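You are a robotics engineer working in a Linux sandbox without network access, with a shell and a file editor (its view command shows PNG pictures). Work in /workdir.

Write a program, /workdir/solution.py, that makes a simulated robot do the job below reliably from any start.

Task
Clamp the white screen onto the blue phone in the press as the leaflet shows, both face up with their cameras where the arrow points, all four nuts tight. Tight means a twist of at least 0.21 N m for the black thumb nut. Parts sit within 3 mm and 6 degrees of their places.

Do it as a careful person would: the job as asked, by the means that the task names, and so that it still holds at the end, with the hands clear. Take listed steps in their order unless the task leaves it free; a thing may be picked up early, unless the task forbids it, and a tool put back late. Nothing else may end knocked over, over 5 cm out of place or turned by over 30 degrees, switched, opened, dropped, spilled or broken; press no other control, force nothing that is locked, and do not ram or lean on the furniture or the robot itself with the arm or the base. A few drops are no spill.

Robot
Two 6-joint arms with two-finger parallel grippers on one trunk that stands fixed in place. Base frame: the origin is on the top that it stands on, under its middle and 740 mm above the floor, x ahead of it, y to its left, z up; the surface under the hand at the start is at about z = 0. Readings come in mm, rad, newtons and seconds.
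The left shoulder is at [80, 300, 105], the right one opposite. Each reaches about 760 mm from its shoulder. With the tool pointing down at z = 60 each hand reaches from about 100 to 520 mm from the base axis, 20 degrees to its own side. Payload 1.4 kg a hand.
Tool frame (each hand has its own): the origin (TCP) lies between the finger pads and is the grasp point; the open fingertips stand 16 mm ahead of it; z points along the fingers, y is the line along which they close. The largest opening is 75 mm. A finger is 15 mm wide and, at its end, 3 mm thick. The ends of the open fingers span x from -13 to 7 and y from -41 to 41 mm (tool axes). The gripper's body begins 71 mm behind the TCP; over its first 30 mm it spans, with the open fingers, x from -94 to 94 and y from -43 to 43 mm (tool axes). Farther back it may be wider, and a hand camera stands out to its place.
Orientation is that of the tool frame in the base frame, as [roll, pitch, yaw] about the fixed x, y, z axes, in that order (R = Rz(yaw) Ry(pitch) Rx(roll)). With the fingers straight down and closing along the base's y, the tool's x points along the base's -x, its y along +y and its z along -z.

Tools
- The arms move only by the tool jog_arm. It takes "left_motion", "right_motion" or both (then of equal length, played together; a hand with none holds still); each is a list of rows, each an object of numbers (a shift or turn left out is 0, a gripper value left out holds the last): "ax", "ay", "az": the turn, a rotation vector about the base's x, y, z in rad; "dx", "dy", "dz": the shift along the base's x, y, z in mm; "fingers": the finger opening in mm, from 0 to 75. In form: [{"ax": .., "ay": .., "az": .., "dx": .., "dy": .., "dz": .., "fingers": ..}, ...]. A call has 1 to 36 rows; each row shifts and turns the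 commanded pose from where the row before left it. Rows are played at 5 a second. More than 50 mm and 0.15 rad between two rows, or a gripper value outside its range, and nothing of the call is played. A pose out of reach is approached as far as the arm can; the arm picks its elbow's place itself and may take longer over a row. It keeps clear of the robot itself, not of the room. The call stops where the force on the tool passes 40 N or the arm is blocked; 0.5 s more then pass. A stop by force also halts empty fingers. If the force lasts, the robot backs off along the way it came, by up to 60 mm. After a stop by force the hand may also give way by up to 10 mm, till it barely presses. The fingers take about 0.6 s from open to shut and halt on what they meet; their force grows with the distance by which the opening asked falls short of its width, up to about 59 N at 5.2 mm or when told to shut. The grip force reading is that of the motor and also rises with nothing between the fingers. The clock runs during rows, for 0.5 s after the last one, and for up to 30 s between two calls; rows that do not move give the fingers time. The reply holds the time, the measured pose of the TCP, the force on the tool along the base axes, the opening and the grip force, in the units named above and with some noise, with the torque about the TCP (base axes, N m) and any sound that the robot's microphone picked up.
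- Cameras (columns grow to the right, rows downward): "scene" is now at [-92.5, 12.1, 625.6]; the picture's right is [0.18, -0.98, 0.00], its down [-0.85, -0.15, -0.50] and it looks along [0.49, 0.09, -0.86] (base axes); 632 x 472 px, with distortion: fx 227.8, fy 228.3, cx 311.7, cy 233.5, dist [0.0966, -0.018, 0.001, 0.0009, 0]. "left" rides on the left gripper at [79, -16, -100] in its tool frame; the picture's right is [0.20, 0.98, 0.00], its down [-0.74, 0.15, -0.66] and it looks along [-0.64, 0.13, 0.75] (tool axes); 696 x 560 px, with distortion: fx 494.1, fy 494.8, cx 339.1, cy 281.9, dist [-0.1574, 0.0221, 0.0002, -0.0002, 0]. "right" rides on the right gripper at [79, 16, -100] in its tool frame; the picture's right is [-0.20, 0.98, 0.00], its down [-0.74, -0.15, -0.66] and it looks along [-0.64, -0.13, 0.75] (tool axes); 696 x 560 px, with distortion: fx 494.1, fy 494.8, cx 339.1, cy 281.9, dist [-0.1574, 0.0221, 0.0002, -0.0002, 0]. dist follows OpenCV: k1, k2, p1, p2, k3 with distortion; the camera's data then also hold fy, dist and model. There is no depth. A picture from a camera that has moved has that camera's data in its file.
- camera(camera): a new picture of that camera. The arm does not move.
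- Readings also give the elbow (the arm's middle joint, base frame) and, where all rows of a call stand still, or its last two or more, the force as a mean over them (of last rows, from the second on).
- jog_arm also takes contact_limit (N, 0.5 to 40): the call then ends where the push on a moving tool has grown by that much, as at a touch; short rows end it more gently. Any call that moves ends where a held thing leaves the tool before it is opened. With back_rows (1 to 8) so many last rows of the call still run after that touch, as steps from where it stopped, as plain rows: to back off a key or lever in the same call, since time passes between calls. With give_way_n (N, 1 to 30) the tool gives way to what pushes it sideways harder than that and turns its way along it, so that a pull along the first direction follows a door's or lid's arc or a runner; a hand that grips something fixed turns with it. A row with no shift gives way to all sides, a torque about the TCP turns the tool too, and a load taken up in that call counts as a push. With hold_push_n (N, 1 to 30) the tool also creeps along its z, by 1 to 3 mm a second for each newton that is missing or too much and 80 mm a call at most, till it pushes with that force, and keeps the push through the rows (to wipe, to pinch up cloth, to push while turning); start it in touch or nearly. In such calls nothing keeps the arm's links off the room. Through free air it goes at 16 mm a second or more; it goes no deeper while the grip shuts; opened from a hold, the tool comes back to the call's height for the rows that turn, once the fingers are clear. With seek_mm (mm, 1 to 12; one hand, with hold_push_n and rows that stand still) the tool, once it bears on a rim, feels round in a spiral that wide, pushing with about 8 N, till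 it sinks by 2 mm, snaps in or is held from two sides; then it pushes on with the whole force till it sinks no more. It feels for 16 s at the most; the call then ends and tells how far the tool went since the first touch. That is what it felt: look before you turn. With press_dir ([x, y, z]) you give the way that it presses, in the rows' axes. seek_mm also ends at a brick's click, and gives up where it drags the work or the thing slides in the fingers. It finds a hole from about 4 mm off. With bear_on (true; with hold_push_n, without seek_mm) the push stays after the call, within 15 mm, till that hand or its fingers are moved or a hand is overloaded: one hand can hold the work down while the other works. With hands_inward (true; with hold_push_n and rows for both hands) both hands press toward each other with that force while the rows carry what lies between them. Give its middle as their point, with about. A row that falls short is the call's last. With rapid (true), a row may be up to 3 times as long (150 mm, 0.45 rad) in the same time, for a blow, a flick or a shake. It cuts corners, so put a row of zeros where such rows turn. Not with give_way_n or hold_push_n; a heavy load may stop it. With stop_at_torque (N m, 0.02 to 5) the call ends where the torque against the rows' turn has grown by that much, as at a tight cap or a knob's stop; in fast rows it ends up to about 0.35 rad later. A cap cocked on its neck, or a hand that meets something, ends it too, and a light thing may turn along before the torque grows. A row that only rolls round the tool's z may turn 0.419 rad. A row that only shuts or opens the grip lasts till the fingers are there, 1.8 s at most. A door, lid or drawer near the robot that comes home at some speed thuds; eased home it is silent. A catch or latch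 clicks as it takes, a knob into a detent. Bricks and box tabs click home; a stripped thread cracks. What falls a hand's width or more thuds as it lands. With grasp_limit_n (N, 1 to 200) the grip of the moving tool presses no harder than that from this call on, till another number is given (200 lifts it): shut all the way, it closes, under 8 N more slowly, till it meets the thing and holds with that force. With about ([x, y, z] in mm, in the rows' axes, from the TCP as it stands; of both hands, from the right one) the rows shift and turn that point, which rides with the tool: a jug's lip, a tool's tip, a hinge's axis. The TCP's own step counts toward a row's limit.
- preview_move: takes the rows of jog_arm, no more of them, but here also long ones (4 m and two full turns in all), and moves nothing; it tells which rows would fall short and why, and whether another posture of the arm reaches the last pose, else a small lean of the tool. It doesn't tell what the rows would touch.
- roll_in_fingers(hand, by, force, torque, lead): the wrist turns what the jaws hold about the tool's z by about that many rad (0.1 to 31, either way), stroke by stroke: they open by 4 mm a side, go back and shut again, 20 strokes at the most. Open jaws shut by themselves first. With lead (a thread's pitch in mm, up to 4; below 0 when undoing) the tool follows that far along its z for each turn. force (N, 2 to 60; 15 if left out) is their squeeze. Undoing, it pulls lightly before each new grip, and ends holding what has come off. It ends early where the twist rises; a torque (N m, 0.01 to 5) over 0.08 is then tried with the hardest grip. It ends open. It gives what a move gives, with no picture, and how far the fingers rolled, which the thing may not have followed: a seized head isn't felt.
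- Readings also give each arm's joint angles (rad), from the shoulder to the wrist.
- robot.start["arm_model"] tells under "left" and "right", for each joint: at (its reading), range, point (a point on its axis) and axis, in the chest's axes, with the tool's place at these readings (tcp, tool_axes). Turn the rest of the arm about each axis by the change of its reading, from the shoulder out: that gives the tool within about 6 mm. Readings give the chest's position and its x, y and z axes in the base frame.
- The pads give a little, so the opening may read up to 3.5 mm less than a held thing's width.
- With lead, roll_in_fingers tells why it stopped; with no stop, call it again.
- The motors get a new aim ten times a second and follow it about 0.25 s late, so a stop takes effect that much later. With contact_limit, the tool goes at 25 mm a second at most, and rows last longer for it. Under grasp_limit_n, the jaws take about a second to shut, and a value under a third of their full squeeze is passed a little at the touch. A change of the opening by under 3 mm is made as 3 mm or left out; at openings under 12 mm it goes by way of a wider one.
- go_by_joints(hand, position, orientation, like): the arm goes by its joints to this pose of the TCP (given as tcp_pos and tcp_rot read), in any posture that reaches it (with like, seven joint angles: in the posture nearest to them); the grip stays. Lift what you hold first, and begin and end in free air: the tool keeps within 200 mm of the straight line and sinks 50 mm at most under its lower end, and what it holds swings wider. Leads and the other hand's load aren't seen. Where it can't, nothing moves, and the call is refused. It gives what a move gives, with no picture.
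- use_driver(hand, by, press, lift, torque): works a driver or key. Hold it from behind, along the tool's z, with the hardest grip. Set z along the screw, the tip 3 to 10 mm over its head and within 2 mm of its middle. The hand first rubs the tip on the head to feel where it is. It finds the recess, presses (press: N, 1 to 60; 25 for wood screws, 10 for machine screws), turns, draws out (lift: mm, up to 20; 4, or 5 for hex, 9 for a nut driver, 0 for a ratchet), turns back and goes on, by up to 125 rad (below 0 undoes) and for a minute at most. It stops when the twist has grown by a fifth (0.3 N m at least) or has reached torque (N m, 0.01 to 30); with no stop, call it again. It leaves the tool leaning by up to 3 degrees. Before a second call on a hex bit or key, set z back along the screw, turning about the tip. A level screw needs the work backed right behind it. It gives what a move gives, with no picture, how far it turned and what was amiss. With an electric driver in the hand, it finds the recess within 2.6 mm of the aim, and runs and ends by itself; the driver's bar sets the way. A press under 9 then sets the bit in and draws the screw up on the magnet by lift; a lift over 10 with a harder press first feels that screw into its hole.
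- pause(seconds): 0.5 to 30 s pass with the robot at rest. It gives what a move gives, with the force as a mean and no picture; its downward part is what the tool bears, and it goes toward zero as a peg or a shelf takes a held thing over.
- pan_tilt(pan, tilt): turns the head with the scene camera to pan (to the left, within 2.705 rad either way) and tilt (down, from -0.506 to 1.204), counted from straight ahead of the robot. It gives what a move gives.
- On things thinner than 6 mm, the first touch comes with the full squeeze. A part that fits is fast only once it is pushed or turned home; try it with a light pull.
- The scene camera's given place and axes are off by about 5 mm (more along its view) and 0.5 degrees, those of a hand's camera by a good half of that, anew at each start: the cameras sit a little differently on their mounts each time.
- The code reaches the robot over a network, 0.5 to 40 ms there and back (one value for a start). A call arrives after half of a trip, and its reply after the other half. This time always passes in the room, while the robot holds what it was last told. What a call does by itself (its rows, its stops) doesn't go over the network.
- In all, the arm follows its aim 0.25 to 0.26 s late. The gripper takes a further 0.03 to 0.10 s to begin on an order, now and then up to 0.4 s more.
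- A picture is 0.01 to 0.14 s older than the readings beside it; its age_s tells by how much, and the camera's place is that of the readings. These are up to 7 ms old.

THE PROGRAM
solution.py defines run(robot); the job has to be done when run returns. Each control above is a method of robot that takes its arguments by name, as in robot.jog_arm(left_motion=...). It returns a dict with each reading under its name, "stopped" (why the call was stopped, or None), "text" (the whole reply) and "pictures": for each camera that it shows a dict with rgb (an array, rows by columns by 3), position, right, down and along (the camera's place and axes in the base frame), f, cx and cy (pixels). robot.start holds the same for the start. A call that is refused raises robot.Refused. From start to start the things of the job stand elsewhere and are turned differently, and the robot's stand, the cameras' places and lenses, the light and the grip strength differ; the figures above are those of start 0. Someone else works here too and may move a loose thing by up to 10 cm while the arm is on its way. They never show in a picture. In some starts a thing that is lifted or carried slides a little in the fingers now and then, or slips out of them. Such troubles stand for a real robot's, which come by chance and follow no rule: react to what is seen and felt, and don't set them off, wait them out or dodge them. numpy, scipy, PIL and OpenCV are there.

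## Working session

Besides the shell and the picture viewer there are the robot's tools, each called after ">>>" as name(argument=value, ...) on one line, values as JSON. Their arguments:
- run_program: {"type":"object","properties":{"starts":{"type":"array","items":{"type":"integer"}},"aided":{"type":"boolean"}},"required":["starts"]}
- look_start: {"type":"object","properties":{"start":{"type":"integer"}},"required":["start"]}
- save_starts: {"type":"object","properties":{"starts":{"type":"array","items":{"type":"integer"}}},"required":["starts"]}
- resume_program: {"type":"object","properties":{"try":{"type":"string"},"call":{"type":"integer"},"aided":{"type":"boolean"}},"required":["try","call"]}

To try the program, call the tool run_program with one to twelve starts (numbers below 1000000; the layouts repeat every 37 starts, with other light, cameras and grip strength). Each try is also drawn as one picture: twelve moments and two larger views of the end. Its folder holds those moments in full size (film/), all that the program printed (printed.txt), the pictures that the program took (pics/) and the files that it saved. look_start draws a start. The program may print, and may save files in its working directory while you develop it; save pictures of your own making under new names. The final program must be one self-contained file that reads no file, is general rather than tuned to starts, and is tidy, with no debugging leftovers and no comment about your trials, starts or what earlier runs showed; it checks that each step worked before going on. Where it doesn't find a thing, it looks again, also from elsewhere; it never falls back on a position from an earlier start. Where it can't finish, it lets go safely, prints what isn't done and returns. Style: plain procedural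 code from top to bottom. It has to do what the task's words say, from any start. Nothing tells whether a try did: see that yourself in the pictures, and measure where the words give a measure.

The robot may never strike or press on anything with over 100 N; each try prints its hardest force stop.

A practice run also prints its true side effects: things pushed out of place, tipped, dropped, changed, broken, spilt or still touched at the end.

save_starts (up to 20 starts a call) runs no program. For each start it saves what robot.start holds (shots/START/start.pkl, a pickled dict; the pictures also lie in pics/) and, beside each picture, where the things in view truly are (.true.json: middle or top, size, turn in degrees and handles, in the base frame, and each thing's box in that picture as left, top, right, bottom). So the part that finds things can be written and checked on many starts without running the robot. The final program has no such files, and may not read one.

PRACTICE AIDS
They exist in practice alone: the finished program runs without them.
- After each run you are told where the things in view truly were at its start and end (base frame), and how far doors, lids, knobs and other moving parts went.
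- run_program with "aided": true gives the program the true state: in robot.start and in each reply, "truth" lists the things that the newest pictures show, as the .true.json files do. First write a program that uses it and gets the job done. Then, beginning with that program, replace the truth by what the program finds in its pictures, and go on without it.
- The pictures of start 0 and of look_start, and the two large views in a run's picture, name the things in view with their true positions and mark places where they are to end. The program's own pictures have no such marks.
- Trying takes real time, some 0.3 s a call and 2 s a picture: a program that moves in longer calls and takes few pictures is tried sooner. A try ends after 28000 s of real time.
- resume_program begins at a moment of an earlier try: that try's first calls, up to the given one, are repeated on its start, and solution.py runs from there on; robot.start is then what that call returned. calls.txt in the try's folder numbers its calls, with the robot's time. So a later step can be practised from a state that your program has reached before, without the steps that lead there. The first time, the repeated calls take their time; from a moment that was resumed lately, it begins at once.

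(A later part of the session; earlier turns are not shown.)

```bash
cd /workdir && cat src/50_motion.py src/55_see.py
```

```text
# ---------------------------------------------------------------- moving


def other_hand(hand):
    return HANDS[hand == "left"]


def reading_of(hand):
    reply = S["reply"]
    return pose(reply[hand + "_tcp_pos"], Rotation.from_euler("xyz", reply[hand + "_tcp_rot"]).as_matrix())


def tool_of(hand):
    return corrected(hand, reading_of(hand))


def joints_now(hand):
    return joints_of(hand, tool_of(hand))


def gap_of(hand):
    return S["reply"][hand + "_finger_gap"]


def way_between(A, B):
    """The shift and the turn, about the base's axes, that take A to B."""
    return np.r_[B[:3, 3] - A[:3, 3], turn_of(B[:3, :3] @ A[:3, :3].T)]


def moved_by(T, way):
    return pose(T[:3, 3] + way[:3], turn(way[3:]) @ T[:3, :3])


def move(hand, poses, fingers=None, step=45.0, rest=1, **options):
    """Takes the tool through the poses; gives why it stopped, or None. S["aim"] follows the commanded pose."""
    steps, aim = [], S["aim"][hand]
    for T in poses:
        way = way_between(aim, as_read(hand, T))
        count = int(max(np.linalg.norm(way[:3]) / step, np.linalg.norm(way[3:]) / 0.145)) + 1
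        steps += [way / count] * count
        aim = moved_by(aim, way)
    steps += [np.zeros(6)] * rest
    grip = {} if fingers is None else {"fingers": float(fingers)}
    rows = [dict(zip(("dx", "dy", "dz", "ax", "ay", "az"), map(float, way)), **grip) for way in steps]
    for first in range(0, len(rows), 36):
        reply = S["reply"] = S["robot"].jog_arm(**{hand + "_motion": rows[first:first + 36]}, **options)
        if reply["stopped"] or "out of reach" in reply["text"]:
            S["aim"][hand] = reading_of(hand)
            return reply["stopped"] or "out of reach"
    S["aim"][hand] = aim
    return None


def allow_for_lag(hand):
    """In free air, takes up what the tool lacks of its aim, so that the next move makes up for it."""
    way = way_between(S["aim"][hand], reading_of(hand))
    usual = np.r_[1.5, 1.5, 1.5, 0.008, 0.008, 0.008]
    S["aim"][hand] = moved_by(S["aim"][hand], way - 0.65 * np.clip(way, -usual, usual))


def settle(hand, T, within, tries=6, fingers=None):
    """Brings the tool to T in free air, again and again until it is that near; tells whether nothing stopped it."""
    for _ in range(tries):
        if move(hand, [T], fingers):
            return False
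        allow_for_lag(hand)
        miss = way_between(tool_of(hand), T)
        if np.linalg.norm(miss * (1, 1, 0.5, 50, 50, 70)) < within:
            break
    return True


def set_fingers(hand, gap, squeeze=None, rest=3):
    limit = {} if squeeze is None else {"grasp_limit_n": squeeze}
    return move(hand, [], gap, rest=rest, **limit)


def travel(hand, T, fingers=None):
    """Takes the tool to T round all obstacles, with the other arm parked; tells whether it got there."""
    if S["parked"][hand]:
        park(other_hand(hand))
    S["parked"][hand] = False
    path = route(hand, joints_of(hand, T), gap_of(hand) if fingers is None else max(fingers, gap_of(hand)))
    return path is not None and follow(hand, path, fingers)


def follow(hand, path, fingers=None):
    poses, kept = tool_for(hand, path), [tool_of(hand)]
    for T, after in zip(poses, poses[1:]):
        way = way_between(kept[-1], after)
        if np.linalg.norm(way[:3]) > 42 or np.linalg.norm(way[3:]) > 0.135:
            kept.append(T)
    stopped = move(hand, kept[1:] + [poses[-1]], fingers)
    allow_for_lag(hand)
    return not stopped


def park(hand):
    """Folds the arm up on its own side."""
    if not S["parked"][hand]:
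        path = route(hand, np.array([-0.1, -0.25, 1.9, 0.9, np.pi / 2, 0]), gap_of(hand))
        S["parked"][hand] = path is not None and follow(hand, path)
    return S["parked"][hand]

# ---------------------------------------------------------------- looking


def view_of(picture):
    axes = np.array([picture["right"], picture["down"], picture["along"]]).T
    return dict(img=cv2.GaussianBlur(picture["rgb"].astype(np.float32), (0, 0), 0.7), f=picture["f"], fy=picture["fy"],
                cx=picture["cx"], cy=picture["cy"], dist=np.array(picture["dist"], float),
                cam=pose(picture["position"], Rotation.from_matrix(axes).as_matrix()),
                free=np.ones(picture["rgb"].shape[:2], np.uint8))


def snap(camera):
    return view_of(S["robot"].camera(camera=camera)["pictures"][camera])


def with_grey_table(view, camera):
    if camera not in S["table"]:
        S["table"][camera] = table_colour(view)
    view["img"] *= (150 / S["table"][camera]).astype(np.float32)
    return view


def paint_out(view, mask, points):
    """Clears the convex hull of these points in a mask."""
    X = apply(inv(view["cam"]), points)
    X = np.linspace(X[:, None], X[None], 7).reshape(-1, 3)
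    X = X[X[:, 2] > 0.55 * np.linalg.norm(X[:, :2], axis=1)]
    if len(X) > 2:
        cv2.fillConvexPoly(mask, cv2.convexHull(np.round(project(view, X)).astype(np.int32)), 0)


def corners_of(T, low, high):
    return apply(T, [(x, y, z) for x in (low[0], high[0]) for y in (low[1], high[1]) for z in (low[2], high[2])])


def paint_out_balls(view, balls):
    X = apply(inv(view["cam"]), balls[:, :3])
    for centre, radius in zip(X, balls[:, 3]):
        if centre[2] > radius:
            ring = circle(radius * 1.15 + 3, n=12) @ unit([np.cross(centre, (0, 1, 0)), np.cross(centre, np.cross(centre, (0, 1, 0)))])
            cv2.fillConvexPoly(view["free"], cv2.convexHull(np.round(project(view, centre + ring)).astype(np.int32)), 0)


def paint_out_arms(view, own=None):
    for hand in HANDS:
        balls = arm_balls(hand, joints_now(hand)[None], gripper_balls(hand, gap_of(hand)))[0]
        foot = S["arm"][hand]["shoulder"][0]
        paint_out_balls(view, np.vstack([balls[:2] if hand == own else balls, [(*foot[:2], z, 46) for z in (30, 70, 110, 150)]]))
        paint_out(view, view["free"], corners_of(pose(foot * (1, 1, 0)), (-42, -106, 0), (42, 106, 12)))
    paint_out_balls(view, np.array([(0, 0, 5, 50)] + [(0, 0, z, 24) for z in range(30, 450, 20)]))


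def look(hand):
    view = snap(hand)
    view.update(hand=hand, reading=reading_of(hand), cam=tool_of(hand) @ S["mount"][hand])
    view["free"] = free_of_gripper(view, S["mount"][hand], gap_of(hand))
    paint_out_arms(view, hand)
    return with_grey_table(view, hand)


def measure_mount(hand):
    """Finds how the camera sits on the gripper from the outlines of the fingers."""
    nominal = nominal_mount(hand)
    G = carried(inv(pose(nominal[:3, 3])))
    info, T = G.T @ spread(2.5, 2.5, 3.5, 0.25, 0.25, 0.25) @ G, np.eye(4)
    for k, gap in enumerate((75, 50, 25)):
        set_fingers(hand, gap)
        view, model, mean = snap(hand), finger_model(gap_of(hand)), T
        view["cam"], view["free"][440:] = nominal, 0
        if k == 0:
            T = fit(view, model, slid_to_edges(view, model, T, 28)[1], info, (12, 8, 6, 4), mean=mean)["T"]
        found = fit(view, model, T, info, (3, 2, 2), mean=mean)
        T, info = found["T"], info + found["info"]
    S["mount"][hand] = inv(T) @ nominal
    free = free_of_gripper(view, S["mount"][hand], 75)
    S["lens"][hand] = dict(view, free=cv2.erode(free, np.ones((51, 51), np.uint8), borderValue=0))


def in_the_way(leaving=None):
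    """The models and poses of all that may hide a part."""
    return [(PRESS, press_pose())] + [(KINDS[p["kind"]]["model"], p["T"]) for p in S["parts"] if p is not leaving]


def table_mask(view):
    """The pixels in which a loose part may show."""
    mask = view["free"].copy()
    paint_out(view, mask, corners_of(S["leaflet"] @ LEAFLET_FACE, (-216, -4, -1), (216, 310, 6)))
    for part in S["parts"]:
        kind = KINDS[part["kind"]]
        if part["placed"] or part is S["held"]:
            paint_out(view, mask, corners_of(part["T"], kind["low"] - 2, kind["high"] + 2))
    return mask


def on_bench(X):
    x, y = np.abs(apply(inv(press_pose()), np.c_[np.atleast_2d(X)[:, :2], np.zeros(len(np.atleast_2d(X)))]).T[:2])
    return (x < WALLS[0] - 10) & (y < WALLS[1] - 10)


def footprint(view, kind, T):
    """The pixels that a part covers."""
    mask = np.ones_like(view["free"])
    model = KINDS[kind]["model"]
    if kind == "stop":
        for low, high in (((-7, -7, 0), (8, 8, 14)), ((-21, -6, 0), (0, 3, 13)), ((-6, -21, 0), (3, 0, 13))):
            paint_out(view, mask, corners_of(T, low, high))
    else:
        cv2.fillConvexPoly(mask, cv2.convexHull(np.round(pixels_of(view, apply(T, model["X"]))).astype(np.int32)), 0)
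    return 1 - mask


# Per kind: the height and the areas of its patch of colour, and the patch's place along the part's x.
PATCHES = {"plate": (5, 5000, 30000, 0), "pad": (8, 2500, 12000, 0), "screen": (11, 1500, 8500, -2),
           "phone": (14, 1200, 4000, -15), "nut": (7, 350, 4000, 0), "stop": (7, 300, 4000, 0), "spring": (7, 120, 1500, 0)}


def guesses_for(kind, blob):
    """Poses that a part may have where this patch of colour is, and how far it may be off them."""
    x, y = blob["at"]
    if kind in ("phone", "screen"):
        height, _, _, offset = PATCHES[kind]
        rolls = [pose((0, 0, 0), turn([np.radians(a), 0, 0])) for a in (0, -12, 12, -21, 21)]
        return ([flat(x, y, height, blob["yaw"] + a) @ roll @ pose((-offset, 0, -KINDS[kind]["high"][2]))
                 for a in (0, np.pi) for roll in rolls], spread(20, 20, 10, 15, 6, 15))
    if kind == "stop":
        return ([flat(x, y, 0, a) @ flat(3.5, 3.5) for a in np.arange(24) * np.pi / 12], spread(15, 15, 2.5, 0.7, 0.7, 15))
    if kind in ROUND:
        return [flat(x, y)], spread(15, 15, 2.5, 0.7, 0.7, 0.5)
    return [flat(x, y, 0, blob["yaw"] + np.radians(a)) for a in (0, -8, 8, -20, 20)], spread(40, 40, 4, 1.5, 1.5, 15)


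def fit_blob(view, kind, blob, mask):
    guesses, prior = guesses_for(kind, blob)
    scale = view["f"] / np.linalg.norm(np.r_[blob["at"], 0] - view["cam"][:3, 3])
    small = KINDS[kind]["count"] > 1
    shift = int(np.clip(scale * (max(blob["size"][0] / 2 - 12, 4) if small else 30), 6, 70))
    reaches = (6, 4, 3, 2, 2) if small else (14, 9, 6, 4, 3, 2, 2)
    found = best_fit(view, KINDS[kind]["model"], guesses, prior, shift, reaches, [(PRESS, press_pose())], keep=3 if small else 5)
    if found["match"] < (0.76 if kind in ("stop", "nut", "phone") else 0.7):
        return None
    i = visible_edges(view, KINDS[kind]["model"], found["T"])[0]
    whole = dict(view, free=np.ones((3000, 3000), np.uint8), cx=view["cx"] + 1000, cy=view["cy"] + 1000)
    shown = len(i) / len(visible_edges(whole, KINDS[kind]["model"], found["T"])[0])
    covered = footprint(view, kind, found["T"])
    filled = mask[(covered > 0) & (view["free"] > 0)].mean() if kind not in ("phone", "screen") else 1
    if shown < (0.8 if small else 0.55) or filled < (0.7 if small else 0.6):
        return None
    return dict(found, kind=kind, covered=covered, distance=view["f"] / scale)


def spot_parts(view):
    """The loose parts that a hand's picture shows."""
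    allowed, spotted = table_mask(view), []
    masks = {colour: coloured(view, colour) for colour in ("dark", "red", "yellow", "green")}
    for group in (["plate"], ["phone", "screen"], ["pad"], ["nut", "stop"], ["nut", "stop"], ["spring"], ["spring"]):
        if all(sum(p["kind"] == kind and p["placed"] for p in S["parts"]) == KINDS[kind]["count"] for kind in group):
            continue
        mask = masks[KINDS[group[0]]["colour"]]
        height, least, most = PATCHES[group[0]][0], min(PATCHES[k][1] for k in group), max(PATCHES[k][2] for k in group)
        patches = cv2.morphologyEx(mask * allowed, cv2.MORPH_OPEN, np.ones((3, 3), np.uint8))
        for blob in blobs(view, patches, height, least, most):
            sight = np.r_[blob["at"], 0] - view["cam"][:3, 3]
            if not on_bench(blob["at"]) or np.linalg.norm(sight) > 600 or not mask_at(allowed | ~patches, blob["pixel"]):
                continue
            fits = [fit_blob(view, kind, blob, mask) for kind in group if PATCHES[kind][1] < blob["area"] < PATCHES[kind][2]]
            best = max(filter(None, fits), key=lambda f: f["match"], default=None)
            if best and allowed[best["covered"] > 0].mean() > 0.4:
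                spotted.append(best)
                allowed = allowed * (1 - cv2.dilate(best["covered"], np.ones((7, 7), np.uint8)))
                if best["kind"] == "plate":
                    paint_out(view, allowed, corners_of(best["T"], (-17, -17, 0), (17, 17, 36)))
    return spotted
```

```bash
cd /workdir && cat src/65_handle.py src/70_screw.py src/80_main.py
```

```text
# ---------------------------------------------------------------- taking a part


def refit(view, part, prior, shift=10):
    """Fits a part near where it is thought to be."""
    model = KINDS[part["kind"]]["model"]
    reaches = (8, 6, 4, 3, 2, 2) if shift > 10 else (5, 4, 3, 2, 2)
    return best_fit(view, model, [part["T"]], prior, shift, reaches, in_the_way(part), mean=part["T"])


def see_lying(view, part, doubt):
    """Improves the pose of a part that lies on the bench; tells whether it is still there."""
    slant = (2, 2) if part["kind"] in ("phone", "screen") else (0.4, 0.4)
    prior = spread(doubt, doubt, doubt / 2, *slant, 0.1 if part["kind"] in ROUND else doubt)
    scale = view["f"] / np.linalg.norm(view["cam"][:3, 3] - part["T"][:3, 3])
    found = refit(view, part, prior, int(2 * doubt * scale))
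    if found["match"] < 0.62 or found["length"] < 60:
        return False
    part.update(T=found["T"], worth=1)
    return True


def see_held(view, doubt=2.0):
    """Finds how the held part sits in the fingers; tells whether it was seen."""
    part, tool = S["held"], tool_of(view["hand"])
    part["T"] = tool @ inv(S["grip"])
    G = carried(inv(S["grip"] @ pose(PAD_POINT)))
    loose_roll = 3 if part["kind"] == "screen" else 0.6
    prior = G.T @ spread(doubt, 0.4, doubt, loose_roll, doubt, doubt if part["kind"] == "plate" else 0.6) @ G
    found = refit(view, part, prior, int(5 * doubt))
    if found["match"] < 0.55:
        return False
    part["T"], S["grip"] = found["T"], inv(found["T"]) @ tool
    return True


def free_height(hand, tool, lift, least):
    """How far a tool pose must be lifted to be clear for a journey."""
    boxes, balls = obstacles(hand, passing=True), np.vstack([gripper_balls(hand, 75), load_balls()])
    heights = least + np.arange(0, 80, 10)
    q = joints_of(hand, np.array([lift(tool, h) for h in heights]))
    return heights[np.argmax(np.where(leeway(hand, q) > 0.02, clearance(hand, q, balls, boxes, 9), -99))]


def rise(hand, least=25):
    tool = tool_of(hand)
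    stopped = move(hand, [lifted(tool, 12), backed(lifted(tool, 12), free_height(hand, lifted(tool, 12), backed, least - 12))], step=15)
    allow_for_lag(hand)
    return not stopped


def holds(hand):
    return -9 < gap_of(hand) - KINDS[S["held"]["kind"]]["width"] < 3


def take(plan):
    """Picks up the plan's part and lifts it; tells whether the hand has it."""
    hand, part, seat = plan["hand"], plan["part"], plan["seat"]
    kind, planned = KINDS[part["kind"]], part["T"]
    tool = tool_on(part, seat)
    if not travel(hand, backed(tool, free_height(hand, tool, backed, 45)), plan["gap"]):
        return False
    view = look(hand)
    if not see_lying(view, part, 6):
        forget(part, planned[:3, 3])
        note_parts(view)
        return False
    if gap_between(planned, part["T"])[0] > 15:
        return False
    low = apply(tool_on(part, seat), tips_of(plan["gap"]))[:, 2].min()
    top = corners_of(part["T"], kind["low"], kind["high"])[:, 2].max() + 28 * (part["kind"] == "plate")
    settle(hand, backed(tool_on(part, seat), top - low + 4), 2, 3)
    if not see_lying(look(hand), part, 2):
        rise(hand)
        return False
    tool = tool_on(part, seat)
    settle(hand, backed(tool, top - low + 2), 1.5, 3)
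    move(hand, [tool], step=6)
    if np.linalg.norm(way_between(tool_of(hand), tool)[:3]) > 1.5:
        allow_for_lag(hand)
        move(hand, [tool], step=6)
    short = way_between(tool, tool_of(hand))[2]
    if short < 3.5:
        if part["kind"] == "screen":
            feel_for_screen(hand, part)
        set_fingers(hand, 0, kind["squeeze"], rest=2)
        S["held"], S["grip"] = part, inv(part["T"]) @ tool_of(hand)
        if holds(hand) and rise(hand) and holds(hand) and see_held(look(hand), 3):
            return True
    let_go(hand, plan["gap"])
    return False


def feel_for_screen(hand, part):
    """Where an edge of the screen is on the bench, brings the fingertips down on the bench beside it."""
    tool = tool_of(hand)
    if apply(tool, tips_of(59))[:, 2].min() - (part["T"][2, 3] - height_of(part)) < 2:
        move(hand, [lifted(tool, -4)], step=2)


def let_go(hand, gap):
    set_fingers(hand, gap, rest=2)
    S["held"] = None
    return rise(hand)


# ---------------------------------------------------------------- putting a part in its place

# How far above its place a part first meets what guides it.
ENTRY = {"stop": 12, "phone": 14, "screen": 6, "pad": 4, "plate": 34, "spring": 28, "nut": 0}


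def see_press(hand):
    """Looks at the held part and at the press; gives the press's pose as the hand sees it, or None."""
    view = look(hand)
    S["held"]["T"] = tool_of(hand) @ inv(S["grip"])
    found = learn_from_press(view, in_the_way()[1:])
    if not see_held(view):
        return None
    return press_pose() if found is None else found["T"]


def put(plan):
    """Carries the held part to its slot and lowers it in; tells whether it went in."""
    hand, part = plan["hand"], S["held"]
    kind = part["kind"]
    cost, goal = best_goal(hand, part, S["grip"], press_pose() @ slots_of(kind)[plan["slot"]], obstacles(hand))
    slot = inv(press_pose()) @ goal
    if not travel(hand, lifted(set_down_as(part, goal, S["grip"]), hover_height(kind, goal)) @ S["grip"]):
        return False
    for attempt in range(6):
        for height in (ENTRY[kind] + 9, ENTRY[kind] + 3)[attempt > 0:]:
            press = see_press(hand)
            if press is None:
                return False
            goal = set_down_as(part, press @ slot, S["grip"])
            settle(hand, lifted(goal, height) @ S["grip"], 0.8 if height < ENTRY[kind] + 5 else 2, 4)
        tool = goal @ S["grip"]
        if kind == "screen":
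            tool = lifted(tool, max(0, 22 - apply(tool, tips_of(59))[:, 2].min()))
        if lower_in(hand, kind, tool):
            part.update(T=press_pose() @ slot, placed=True, slot=plan["slot"])
            return True
        move(hand, [lifted(goal, ENTRY[kind] + 5) @ S["grip"]], step=6)
        allow_for_lag(hand)
    return False


def lower_in(hand, kind, tool):
    """Lowers the tool to its pose, stirring where the part catches; tells whether it got there."""
    first = max(ENTRY[kind] - 6, 0)
    for radius in (0, 1.2, 2.2):
        ring = [pose((x, y, first)) @ tool for x, y in circle(radius, n=8)] if radius else []
        stopped = move(hand, ring + [lifted(tool, first)], step=3)
        if not stopped and way_between(tool, tool_of(hand))[2] < first + 3:
            stopped = move(hand, [lifted(tool, -1.5)], step=5)
            return not stopped and way_between(tool, tool_of(hand))[2] < 2.5
    return False


def lay_down(hand, spot):
    """Lays the held part on a free spot of the bench."""
    part = S["held"]
    cost, goal = best_goal(hand, part, S["grip"], spot, obstacles(hand))
    tool = goal @ S["grip"]
    if cost >= NEVER or not travel(hand, lifted(tool, free_height(hand, tool, lifted, 35))):
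        return False
    move(hand, [lifted(tool, 10)], step=15)
    move(hand, [lifted(tool, -8)], step=4, contact_limit=7)
    part["T"] = tool_of(hand) @ inv(S["grip"])
    part["T"] = flat(*part["T"][:2, 3], min(part["T"][2, 3], 0), yaw_of(part["T"]))
    let_go(hand, min(KINDS[part["kind"]]["width"] + 12, 75))
    return True


def sits_well(hand, part):
    """Looks whether a part is in its slot."""
    view = look(hand)
    press = learn_from_press(view, in_the_way()[1:])
    found = refit(view, part, spread(3, 3, 3, 3, 3, 0.1 if part["kind"] in ROUND else 3))
    if found["match"] < 0.5:
        return False
    seen = press_pose() @ inv(press["T"]) @ found["T"] if press else found["T"]
    shift, angle = gap_between(part["T"], seen)
    return shift < 2.6 and angle < np.radians(5)

# ---------------------------------------------------------------- screwing the nuts down

PITCH = 1.25
STEP = np.pi / 12


def round_nut(nut, grip, begin, end):
    """The tool's poses on a nut that turns from one angle to another and follows its thread."""
    count = int(np.ceil(abs(end - begin) / 0.14))
    return [nut @ flat(0, 0, 0, a) @ grip for a in np.linspace(begin, end, count + 1)[1:]]


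def screw(hand, part):
    nut, grip = tool_of(hand) @ inv(S["grip"]), S["grip"]
    nut = flat(*nut[:3, 3], yaw_of(nut))
    tools = alike("nut", nut) @ grip
    last, steps = widest_stroke(hand, tools, obstacles(hand))
    top = wrap(last * STEP)
    bottom = top - steps * STEP
    say("screw", ps(nut), top, steps)
    begin = 0.0
    for stroke in range(40):
        drop = PITCH * (begin - bottom) / (2 * np.pi)
        poses = round_nut(nut, grip, begin, bottom)
        poses = [lifted(T, -drop * (k + 1) / len(poses) - 2 * (stroke == 0)) for k, T in enumerate(poses)]
        r = move(hand, poses, rest=2, stop_at_torque=0.6)
        say("stroke", stroke, r, "miss", way_between(poses[-1], tool_of(hand)) * [1, 1, 1, 57.3, 57.3, 57.3], "F", force(hand), "T %s" % S["reply"][hand + "_wrist_torque"], gap_of(hand))
        nut = lifted(nut, -drop)
        now = top - (top - yaw_of(inv(nut) @ tool_of(hand) @ inv(grip))) % (2 * np.pi)
        set_fingers(hand, 42, rest=1)
        move(hand, round_nut(nut, grip, now, top))
        allow_for_lag(hand)
        if stroke % 3 == 0 or r:
            view = look(hand)
            part["T"] = nut
            found = refit(view, part, spread(1, 1, 3, 1, 1, 0.1))
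            say("nut", rel(found["T"]))
            if found["match"] > 0.6:
                nut = flat(*found["T"][:3, 3], yaw_of(nut))
        if r and part.setdefault("n", []).append(1) is None and len(part["n"]) > 1:
            break
        settle(hand, nut @ flat(0, 0, 0, top) @ grip, 1.5, 2)
        set_fingers(hand, 0, 20, rest=1)
        begin = top
    part["T"] = nut
    return True

# ---------------------------------------------------------------- the job


def count_placed(kind):
    return sum(part["kind"] == kind and part["placed"] for part in S["parts"])


def forget(part, near):
    S["parts"] = [other for other in S["parts"] if other is not part]
    S["last seen"] = near


def get_rid_of_load(hand):
    """Lays down what the hand still holds, or notes that it has lost it."""
    part = S["held"]
    if not holds(hand):
        forget(part, tool_of(hand)[:3, 3] * (1, 1, 0))
        return let_go(hand, 75)
    rise(hand)
    return any(lay_down(hand, spot) for spot in free_spots(part)[:300])


def fit_one(kind):
    """Makes one attempt to bring a part of this kind to its place."""
    if lacking([kind]):
        search([kind], S.get("last seen"), 20)
    plan = plan_for(kind) if loose(kind) else None
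    if plan is None or not take(plan):
        return
    hand, part = plan["hand"], plan["part"]
    if not (lay_down(hand, plan["goal"]) if plan["slot"] is None else put(plan)):
        get_rid_of_load(hand)
    elif part["placed"]:
        if kind == "nut":
            screw(hand, part)
        let_go(hand, KINDS[kind]["width"] + 7)
        sits_well(hand, part)


def do_kind(kind):
    for _ in range(6 + 3 * KINDS[kind]["count"]):
        if count_placed(kind) < KINDS[kind]["count"]:
            fit_one(kind)
    return count_placed(kind) == KINDS[kind]["count"]
```

```bash
cd /workdir && cat src/45_room.py src/60_plan.py
```

```text
# ---------------------------------------------------------------- keeping clear
# The arm is a cloud of balls (x, y, z, radius); an obstacle is a box with a margin.

WALLS = (610.0, 410.0)
JOINT_REACH = np.array([450, 450, 350, 260, 190, 110])


def gripper_balls(hand, gap):
    s = 1 if hand == "left" else -1
    rows = [np.linspace((-44, 0, -100, 32), (-44, 0, -170, 33), 4), np.linspace((-10, 0, -116, 8), (70, -14 * s, -110, 9), 5),
            [(87, -18 * s, -109, 24), (-80, 0, -95, 20)]]
    rows += [np.linspace((x, -42, -76, 15), (x, 42, -76, 15), 4) for x in (-20, -45, -70)]
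    for side in (1, -1):
        for z, back, thick, count in ((14, -8, 3.2, 3), (7, -14, 4.4, 3), (-2, -22, 6, 3), (-12, -31, 8, 3),
                                      (-25, -43, 13.5, 3), (-42, -58, 21, 3), (-60, -95, 28, 4)):
            r, y = thick * 0.62, side * (gap + thick) / 2
            rows.append(np.linspace((6 - thick / 2, y, z, r), (back + thick / 2, y, z, r), count))
    return np.vstack(rows)


def arm_balls(hand, q, tool_balls):
    """For joint angles (n, 6): the balls of the whole arm, with those that ride on the tool last."""
    T, points = arm_at(S["arm"][hand], q)
    foot = foot_error(hand, S["state"])
    across = np.cross(UP, unit(points[:, 0] - S["arm"][hand]["shoulder"][0]))
    T, (shoulder, elbow, bend, wrist) = foot @ T, np.moveaxis(apply(foot, points), 1, 0)
    pivot = np.cross(unit(wrist - bend), across)
    fore = elbow + 60 * np.cross(unit(bend - elbow), across)
    parts = [(shoulder + (elbow - shoulder) * t, 48) for t in (0.3, 0.5, 0.75, 1)]
    parts += [(fore + (bend - fore) * t, 42) for t in (0, 0.25, 0.5, 0.75, 1)]
    parts += [(wrist + pivot * 72, 38), (wrist + pivot * 45, 38), ((wrist + bend) / 2 + pivot * 35, 34)]
    links = np.stack([np.c_[p, np.full(len(p), r)] for p, r in parts], 1)
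    riding = tool_balls[:, :3] @ np.swapaxes(T[:, :3, :3], 1, 2) + T[:, None, :3, 3]
    return np.concatenate([links, np.dstack([riding, np.tile(tool_balls[:, 3], (len(T), 1))])], 1)


def box(T, low, high, margin=0.0):
    low, high = np.array(low, float), np.array(high, float)
    return inv(T @ pose((low + high) / 2)), (high - low) / 2, margin


def part_boxes(part):
    kind, T = KINDS[part["kind"]], part["T"]
    if part["kind"] == "stop":
        return [box(T, (-7, -7, 0), (8, 8, 14)), box(T, (-21, -7, 0), (0, 3, 14)), box(T, (-7, -21, 0), (3, 0, 14))]
    if part["kind"] in ROUND:
        core = 0.4 * kind["high"][0]
        return [box(T, (-core, -core, 0), (core, core, kind["high"][2] - core), 1.2 * core)]
    knob = [box(T, (-14, -14, 0), (14, 14, 34))] if part["kind"] == "plate" else []
    return [box(T, kind["low"], kind["high"])] + knob


def fixed_boxes():
    """The walls, the next bench, the leaflet, the mast and the arms' feet."""
    P, base = press_pose(), np.eye(4)
    boxes = [box(P, (WALLS[0], -2000, -100), (2000, 2000, 1500), 14), box(P, (-2000, WALLS[1], -100), (2000, 2000, 1500), 14),
             box(P, (-2000, -2000, -100), (-WALLS[0] - 40, 2000, 150), 14),
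             box(S["leaflet"] @ LEAFLET_FACE, (-210, 0, -170), (210, 298, 0), 12),
             box(base, (-70, -25, 0), (25, 25, 800), 22), box(base, (-35, -35, 0), (35, 35, 5), 20)]
    for hand in HANDS:
        foot = pose(S["arm"][hand]["shoulder"][0] * (1, 1, 0))
        boxes += [box(foot, (-36, -100, 0), (36, 100, 12), 2), box(foot, (-15, -15, 0), (15, 15, 120), 45)]
    return boxes


def obstacles(hand, leaving=(), passing=False):
    """All that a hand must keep clear of; in passing, the press counts as a block as high as its posts."""
    P = press_pose()
    boxes = fixed_boxes() + [box(P, (-143, -12, 0), (143, 12, 9)), box(P, (-120, -60, 0), (120, 60, SLAB_TOP))]
    boxes += [box(P, (*(post - 1), 0), (*(post + 1), POST_TOP - 3), 3) for post in POSTS]
    if passing:
        boxes += [box(P, (-104, -41, 0), (104, 41, POST_TOP)), box(P, (-2000, -2000, -100), (2000, 2000, 20))]
    for part in S["parts"]:
        if part is not S["held"] and not any(part is other for other in leaving):
            boxes += part_boxes(part)
    other = other_hand(hand)
    balls = arm_balls(other, joints_now(other)[None], gripper_balls(other, 75))[0]
    return boxes + [box(pose(b[:3]), (0, 0, 0), (0, 0, 0), b[3] + 25) for b in balls[(balls[:, 3] > 14)]]


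def clearance(hand, q, tool_balls, boxes, most=25.0):
    """For joint angles (n, 6): the least distance of the arm from the boxes and of its hand from its own upper arm."""
    balls = arm_balls(hand, q, tool_balls)
    upper, riding = balls[:, :3, None], balls[:, None, 12:]
    own = np.linalg.norm(upper[..., :3] - riding[..., :3], axis=-1) - upper[..., 3] - riding[..., 3]
    least = np.minimum(own.min((1, 2)), most)
    balls = balls[:, 2:]
    low, high = (balls[..., :3] - balls[..., 3:]).min(0), (balls[..., :3] + balls[..., 3:]).max(0)
    middle, extent = (low + high) / 2, (high - low) / 2
    for into, half, margin in boxes:
        near = (np.abs(apply(into, middle)) - extent @ np.abs(into[:3, :3].T) - half).max(1) < most + margin
        if near.any():
            d = np.abs(apply(into, balls[:, near, :3])) - half
            distance = np.linalg.norm(np.maximum(d, 0), axis=-1) + np.minimum(d.max(-1), 0) - balls[:, near, 3]
            least = np.minimum(least, distance.min(1) - margin)
    return least


def load_balls():
    """The held part as balls in the tool's frame."""
    if S["held"] is None:
        return np.zeros((0, 4))
    kind = KINDS[S["held"]["kind"]]
    xs, ys = [np.linspace(a + 3, b - 3, 2 + int((b - a) / 35)) for a, b in zip(kind["low"][:2], kind["high"][:2])]
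    points = apply(inv(S["grip"]), [(x, y, 4) for x in xs for y in ys])
    return np.c_[points, np.full(len(points), 4.0)]


def between(a, b):
    return np.linspace(a, b, 2 + int(np.abs((b - a) * JOINT_REACH).max() / 12))


def route(hand, goal, gap):
    """Joint angles along a free way from where the arm is to the goal, or None."""
    start, balls = joints_now(hand), np.vstack([gripper_balls(hand, gap), load_balls()])
    boxes = obstacles(hand, passing=True)
    ends = clearance(hand, np.array([start, goal]), balls, boxes)
    draw = np.random.default_rng(0)
    ways = [[]]
    for count, scatter in ((1, 0.15), (1, 0.35), (2, 0.35), (2, 0.6)):
        along = np.sort(draw.uniform(0, 1, (150, count, 1)), 1)
        noise = draw.normal((0, -0.8, 0, 0, 0, 0), (0.4, 0.8, 0.8, 0.8, 0.3, 0.6), (150, count, 6))
        via = start + (goal - start) * along + scatter * noise
        via = via[(leeway(hand, via) > 0.05).all(1)]
        if len(via):
            via = via[(clearance(hand, via.reshape(-1, 6), balls, boxes).reshape(-1, count) > 14).all(1)]
            length = np.linalg.norm(np.diff(via, axis=1, prepend=start[None, None] + 0 * via[:, :1],
                                            append=goal[None, None] + 0 * via[:, :1]) * JOINT_REACH, axis=2).sum(1)
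            ways += list(via[np.argsort(length)[:25]])
        for way in ways:
            corners = [start, *way, goal]
            path = np.vstack([between(a, b)[1:] for a, b in zip(corners, corners[1:])])
            from_ends = [np.linalg.norm((path - end) * JOINT_REACH, axis=1) for end in (start, goal)]
            needed = np.minimum(np.minimum(ends[0] - 1 + from_ends[0] / 15, ends[1] - 1 + from_ends[1] / 15), 9)
            if (clearance(hand, path, balls, boxes) >= needed).all():
                return path
        ways = []
    return None

# ---------------------------------------------------------------- choosing grips
# A grip is the tool's pose in the part's frame. Goals are poses of a part in the base frame.

NEVER = 1e6
PAD_POINT = np.array([-1.5, 0, 11])
LEANS = (0, 0.13, 0.26, 0.39, 0.52, 0.62, 0.7, 0.77, -0.13, -0.26, -0.39, -0.5)
TIP_HEIGHT = {"phone": 2.0, "screen": -3.0, "plate": 15.0}


def slots_of(kind):
    """The places of the parts of a kind, in the press's frame."""
    if kind == "stop":
        return [flat(*pin, SLAB_TOP, -k * np.pi / 2) for k, pin in enumerate(PINS)]
    if kind in ROUND:
        return [flat(*post, 40 if kind == "spring" else POST_TOP) for post in POSTS]
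    return [flat(0, 0, {"phone": SLAB_TOP, "screen": 22, "pad": 24, "plate": 34}[kind])]


def alike(kind, goal):
    """All poses that are as good as this one."""
    count = 24 if kind in ROUND else 2 if kind in ("pad", "plate") else 1
    return np.array([goal @ flat(0, 0, 0, a) for a in np.arange(count) * 2 * np.pi / count])


def tips_of(gap):
    return np.array([(x, side * (gap / 2 + y), 16.1) for side in (1, -1) for x in (-6.6, 5.8) for y in (0, 2.8)])


def tool_on(part, seat):
    """The tool's pose on a part for a seat: the point between the pads, and the tool's yaw, lean and roll."""
    kind, T = part["kind"], part["T"]
    x, y, yaw, lean, roll = seat
    R = turn([0, 0, yaw_of(T)]) @ turn([roll, 0, 0]) @ aimed(yaw, lean, yaw)
    tool = pose(apply(T, (x, y, KINDS[kind]["high"][2] / 2)) - R @ PAD_POINT, R)
    tips = tips_of(KINDS[kind]["width"])
    on_part = apply(inv(T) @ tool, tips)[:, 2].reshape(2, 4).min(1).max()
    tool = tool @ pose((0, 0, (on_part - TIP_HEIGHT.get(kind, 2.5)) / np.cos(lean))) if kind in ("phone", "screen") else \
        lifted(tool, TIP_HEIGHT.get(kind, 2.5) - on_part)
    floor = T[2, 3] - height_of(part) + (0 if kind == "screen" else 2.5)
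    return lifted(tool, max(0, floor - apply(tool, tips)[:, 2].min()))


def height_of(part):
    """How high the part's origin is above what its lowest corner rests on."""
    kind = KINDS[part["kind"]]
    lowest = corners_of(part["T"], kind["low"] + (1, 1, 0), kind["high"] - (1, 1, 0))[:, 2].min()
    return part["T"][2, 3] - (lowest if lowest < 5.5 else lowest - 11)


def seats_for(part):
    """The ways to take a part, and what speaks against each."""
    kind, slope = part["kind"], np.arcsin(part["T"][2, 1])
    rolls, leans = [0.0], LEANS + ((0.85,) if kind == "plate" else ())
    if kind == "stop":
        spots = [(-2, -6.5, 0), (-2, -6.5, np.pi), (-6.5, -2, np.pi / 2), (-6.5, -2, -np.pi / 2)]
    elif kind in ROUND or kind == "plate":
        spots = [(0, 0, a) for a in np.arange(24) * np.pi / 12]
    else:
        spots = [(x, 0, a) for x in (0, -14, 14) for a in (0, np.pi)]
    if kind in ("phone", "screen") and abs(slope) > 0.07:
        rolls = [slope, 0.7 * slope] if kind == "phone" else [0.07 * np.sign(slope)]
    seats = np.array([(*spot, lean, roll) for spot in spots for lean in leans for roll in rolls])
    off_middle = np.abs(seats[:, 0]) / 20 * (kind != "stop")
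    return seats, 3 * np.abs(seats[:, 3]) + 4 * seats[:, 3] ** 4 + off_middle + 10 * np.abs(seats[:, 4] - rolls[0])


def backed(tools, height):
    """Tool poses drawn up by a height, and a little back where they lean."""
    tools, way = tools.copy(), UP - tools[..., :3, 2]
    tools[..., :3, 3] += height * way / way[..., 2:]
    return tools


def cost_of(hand, stages, gap, boxes):
    """What speaks against taking the tool through the stages; each stage holds a pose for every choice."""
    q = joints_of(hand, np.array(stages))
    room = leeway(hand, q).min(0)
    cost, good = np.full(len(room), NEVER), np.flatnonzero(room > 0.05)
    if len(good):
        clear = clearance(hand, q[:, good].reshape(-1, 6), gripper_balls(hand, gap), boxes, 8).reshape(len(stages), -1).min(0)
        cost[good] = np.where(clear > 0.5, 6 * np.maximum(0.35 - room[good], 0) + (8 - clear) ** 2 / 14, NEVER)
    return cost


def hover_height(kind, goal):
    return max(POST_TOP + 12 - goal[2, 3], 14) if goal[2, 3] > 5 else 35


def set_down_as(part, goal, grip):
    """The part's pose at a goal; one that sits aslant in the fingers comes down on its lower edge."""
    slant = np.arcsin(grip[2, 1]) * np.sign(grip[1, 1])
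    if part["kind"] != "screen" or abs(slant) < 0.09:
        return goal
    edge = pose((0, 29 * np.sign(slant), 0))
    return goal @ edge @ pose((0, 0, 0), turn([-(slant - 0.07 * np.sign(slant)), 0, 0])) @ inv(edge)


def best_goal(hand, part, grip, goal, boxes):
    """For a part held by this grip: the cost of the best of the alike goals, and that goal."""
    goals = alike(part["kind"], goal)
    tools = np.array([set_down_as(part, T, grip) for T in goals]) @ grip
    high = hover_height(part["kind"], goal)
    cost = cost_of(hand, [lifted(tools, h) for h in (1.5, high / 3, high)], KINDS[part["kind"]]["width"] + 6, boxes)
    if part["kind"] == "nut" and goal[2, 3] > 5:
        last, steps = widest_stroke(hand, tools, boxes)
        return cost[last] + 0.3 * max(12 - steps, 0) if steps > 4 else NEVER, goals[last]
    return cost.min(), goals[np.argmin(cost)]


def widest_stroke(hand, tools, boxes):
    """Of tool poses all round a nut on a post: where the widest free stroke begins, and its number of steps."""
    good = cost_of(hand, [lifted(tools, h) for h in (-17, 14)], 40, boxes) < NEVER
    good &= leeway(hand, joints_of(hand, tools)) > 0.13
    count, first = max((np.argmin(np.roll(good, -k)), k) for k in range(len(good)))
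    return (first + count - 1) % len(good), count - 1


def pick_options(hand, part):
    """The seats with which a hand can take a part: cost, seat and opening, the best first."""
    seats, dislike = seats_for(part)
    tools, boxes = np.array([tool_on(part, seat) for seat in seats]), obstacles(hand, [part])
    gaps = np.minimum(KINDS[part["kind"]]["width"] + np.array([16, 10, 6]), 75)
    stages = [backed(tools, h) for h in (0, 14, 40)]
    costs = np.array([cost_of(hand, stages, gap, boxes) + extra for gap, extra in zip(gaps, (0, 0.8, 2.5))])
    cost = costs.min(0) + dislike
    for failed_hand, failed in part.get("failed", []):
        cost += 3 * (failed_hand == hand) * np.exp(-np.linalg.norm((tools - failed)[:, :3, :3], axis=(1, 2)) * 3
                                                  - np.linalg.norm((tools - failed)[:, :3, 3], axis=1) / 15)
    return [(cost[k], seats[k], gaps[np.argmin(costs[:, k])]) for k in np.argsort(cost) if cost[k] < NEVER]


def direct_plan(part, goal, options=None):
    """The best way to take a part to a goal in one grip."""
    best = dict(cost=NEVER)
    for hand in HANDS:
        boxes, tried = obstacles(hand, [part]), set()
        for cost, seat, gap in options[hand] if options else pick_options(hand, part):
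            cost += 0.3 * S["parked"][hand]
            if cost < best["cost"] and not (part["kind"] in ROUND and seat[3] in tried):
                tried.add(seat[3])
                cost += best_goal(hand, part, inv(part["T"]) @ tool_on(part, seat), goal, boxes)[0]
                if cost < best["cost"]:
                    best = dict(cost=cost, hand=hand, seat=seat, gap=gap, goal=goal, part=part)
    return best


def free_spots(part):
    """Poses in which a part may lie on the bench with room all round, the handiest first."""
    kind, draw = KINDS[part["kind"]], np.random.default_rng(0)
    spots = np.array([flat(x, y, 0, a) for x, y, a in draw.uniform((110, -480, -np.pi), (520, 480, np.pi), (3000, 3))])
    outline = [(x, y, 4) for x in np.linspace(kind["low"][0], kind["high"][0], 2 + int(kind["high"][0] / 12))
               for y in np.linspace(kind["low"][1], kind["high"][1], 2 + int(kind["high"][1] / 12))]
    X = np.array(outline) @ np.swapaxes(spots[:, :3, :3], 1, 2) + spots[:, None, :3, 3]
    room = np.full(len(spots), 40.0)
    for into, half, margin in obstacles(HANDS[0], [part]) + [box(T, (-100, -75, -20), (100, 75, 20)) for T in S["stands"]]:
        room = np.minimum(room, np.linalg.norm(np.maximum(np.abs(apply(into, X)) - half, 0), axis=-1).min(1) - margin)
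    far = np.linalg.norm(spots[:, :3, 3] - (press_pose()[:3, 3] + part["T"][:3, 3]) / 2, axis=1)
    return spots[room > 12][np.argsort((far - 6 * room)[room > 12])]


def relay_plan(part, goal):
    """The best way to lay a part down where it can be taken better."""
    best, found = dict(cost=NEVER), 0
    options = {hand: pick_options(hand, part) for hand in HANDS}
    for spot in free_spots(part)[:250]:
        first = direct_plan(part, spot, options)
        if first["cost"] < min(best["cost"], NEVER):
            kept, part["T"] = part["T"], spot
            first["cost"] += direct_plan(part, goal)["cost"]
            part["T"] = kept
            found += first["cost"] < NEVER
            best = min(best, first, key=lambda plan: plan["cost"])
        if found == 8:
            break
    return best


def plan_for(kind):
    """Which loose part of a kind goes next, to which slot, and how."""
    parts = loose(kind)
    taken = [part["slot"] for part in S["parts"] if part["kind"] == kind and part["placed"]]
    slots = [k for k in range(KINDS[kind]["count"]) if k not in taken]
    goals = [press_pose() @ slots_of(kind)[k] for k in slots]
    plans = []
    for part in parts:
        options = {hand: pick_options(hand, part) for hand in HANDS}
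        plans.append([direct_plan(part, goal, options) for goal in goals])
    costs = np.array([[min(plan["cost"], 20) for plan in row] for row in plans])
    pairs = sorted(zip(*linear_sum_assignment(costs)), key=lambda pair: costs[pair])
    for i, j in pairs:
        plan = plans[i][j]
        if plan["cost"] > 9 and (kind != "screen" or plan["cost"] >= NEVER):
            relay = relay_plan(parts[i], goals[j])
            if relay["cost"] < min(plan["cost"] - 2, NEVER - 3):
                return dict(relay, slot=None)
        if plan["cost"] < NEVER:
            return dict(plan, slot=slots[j])
    return None
```

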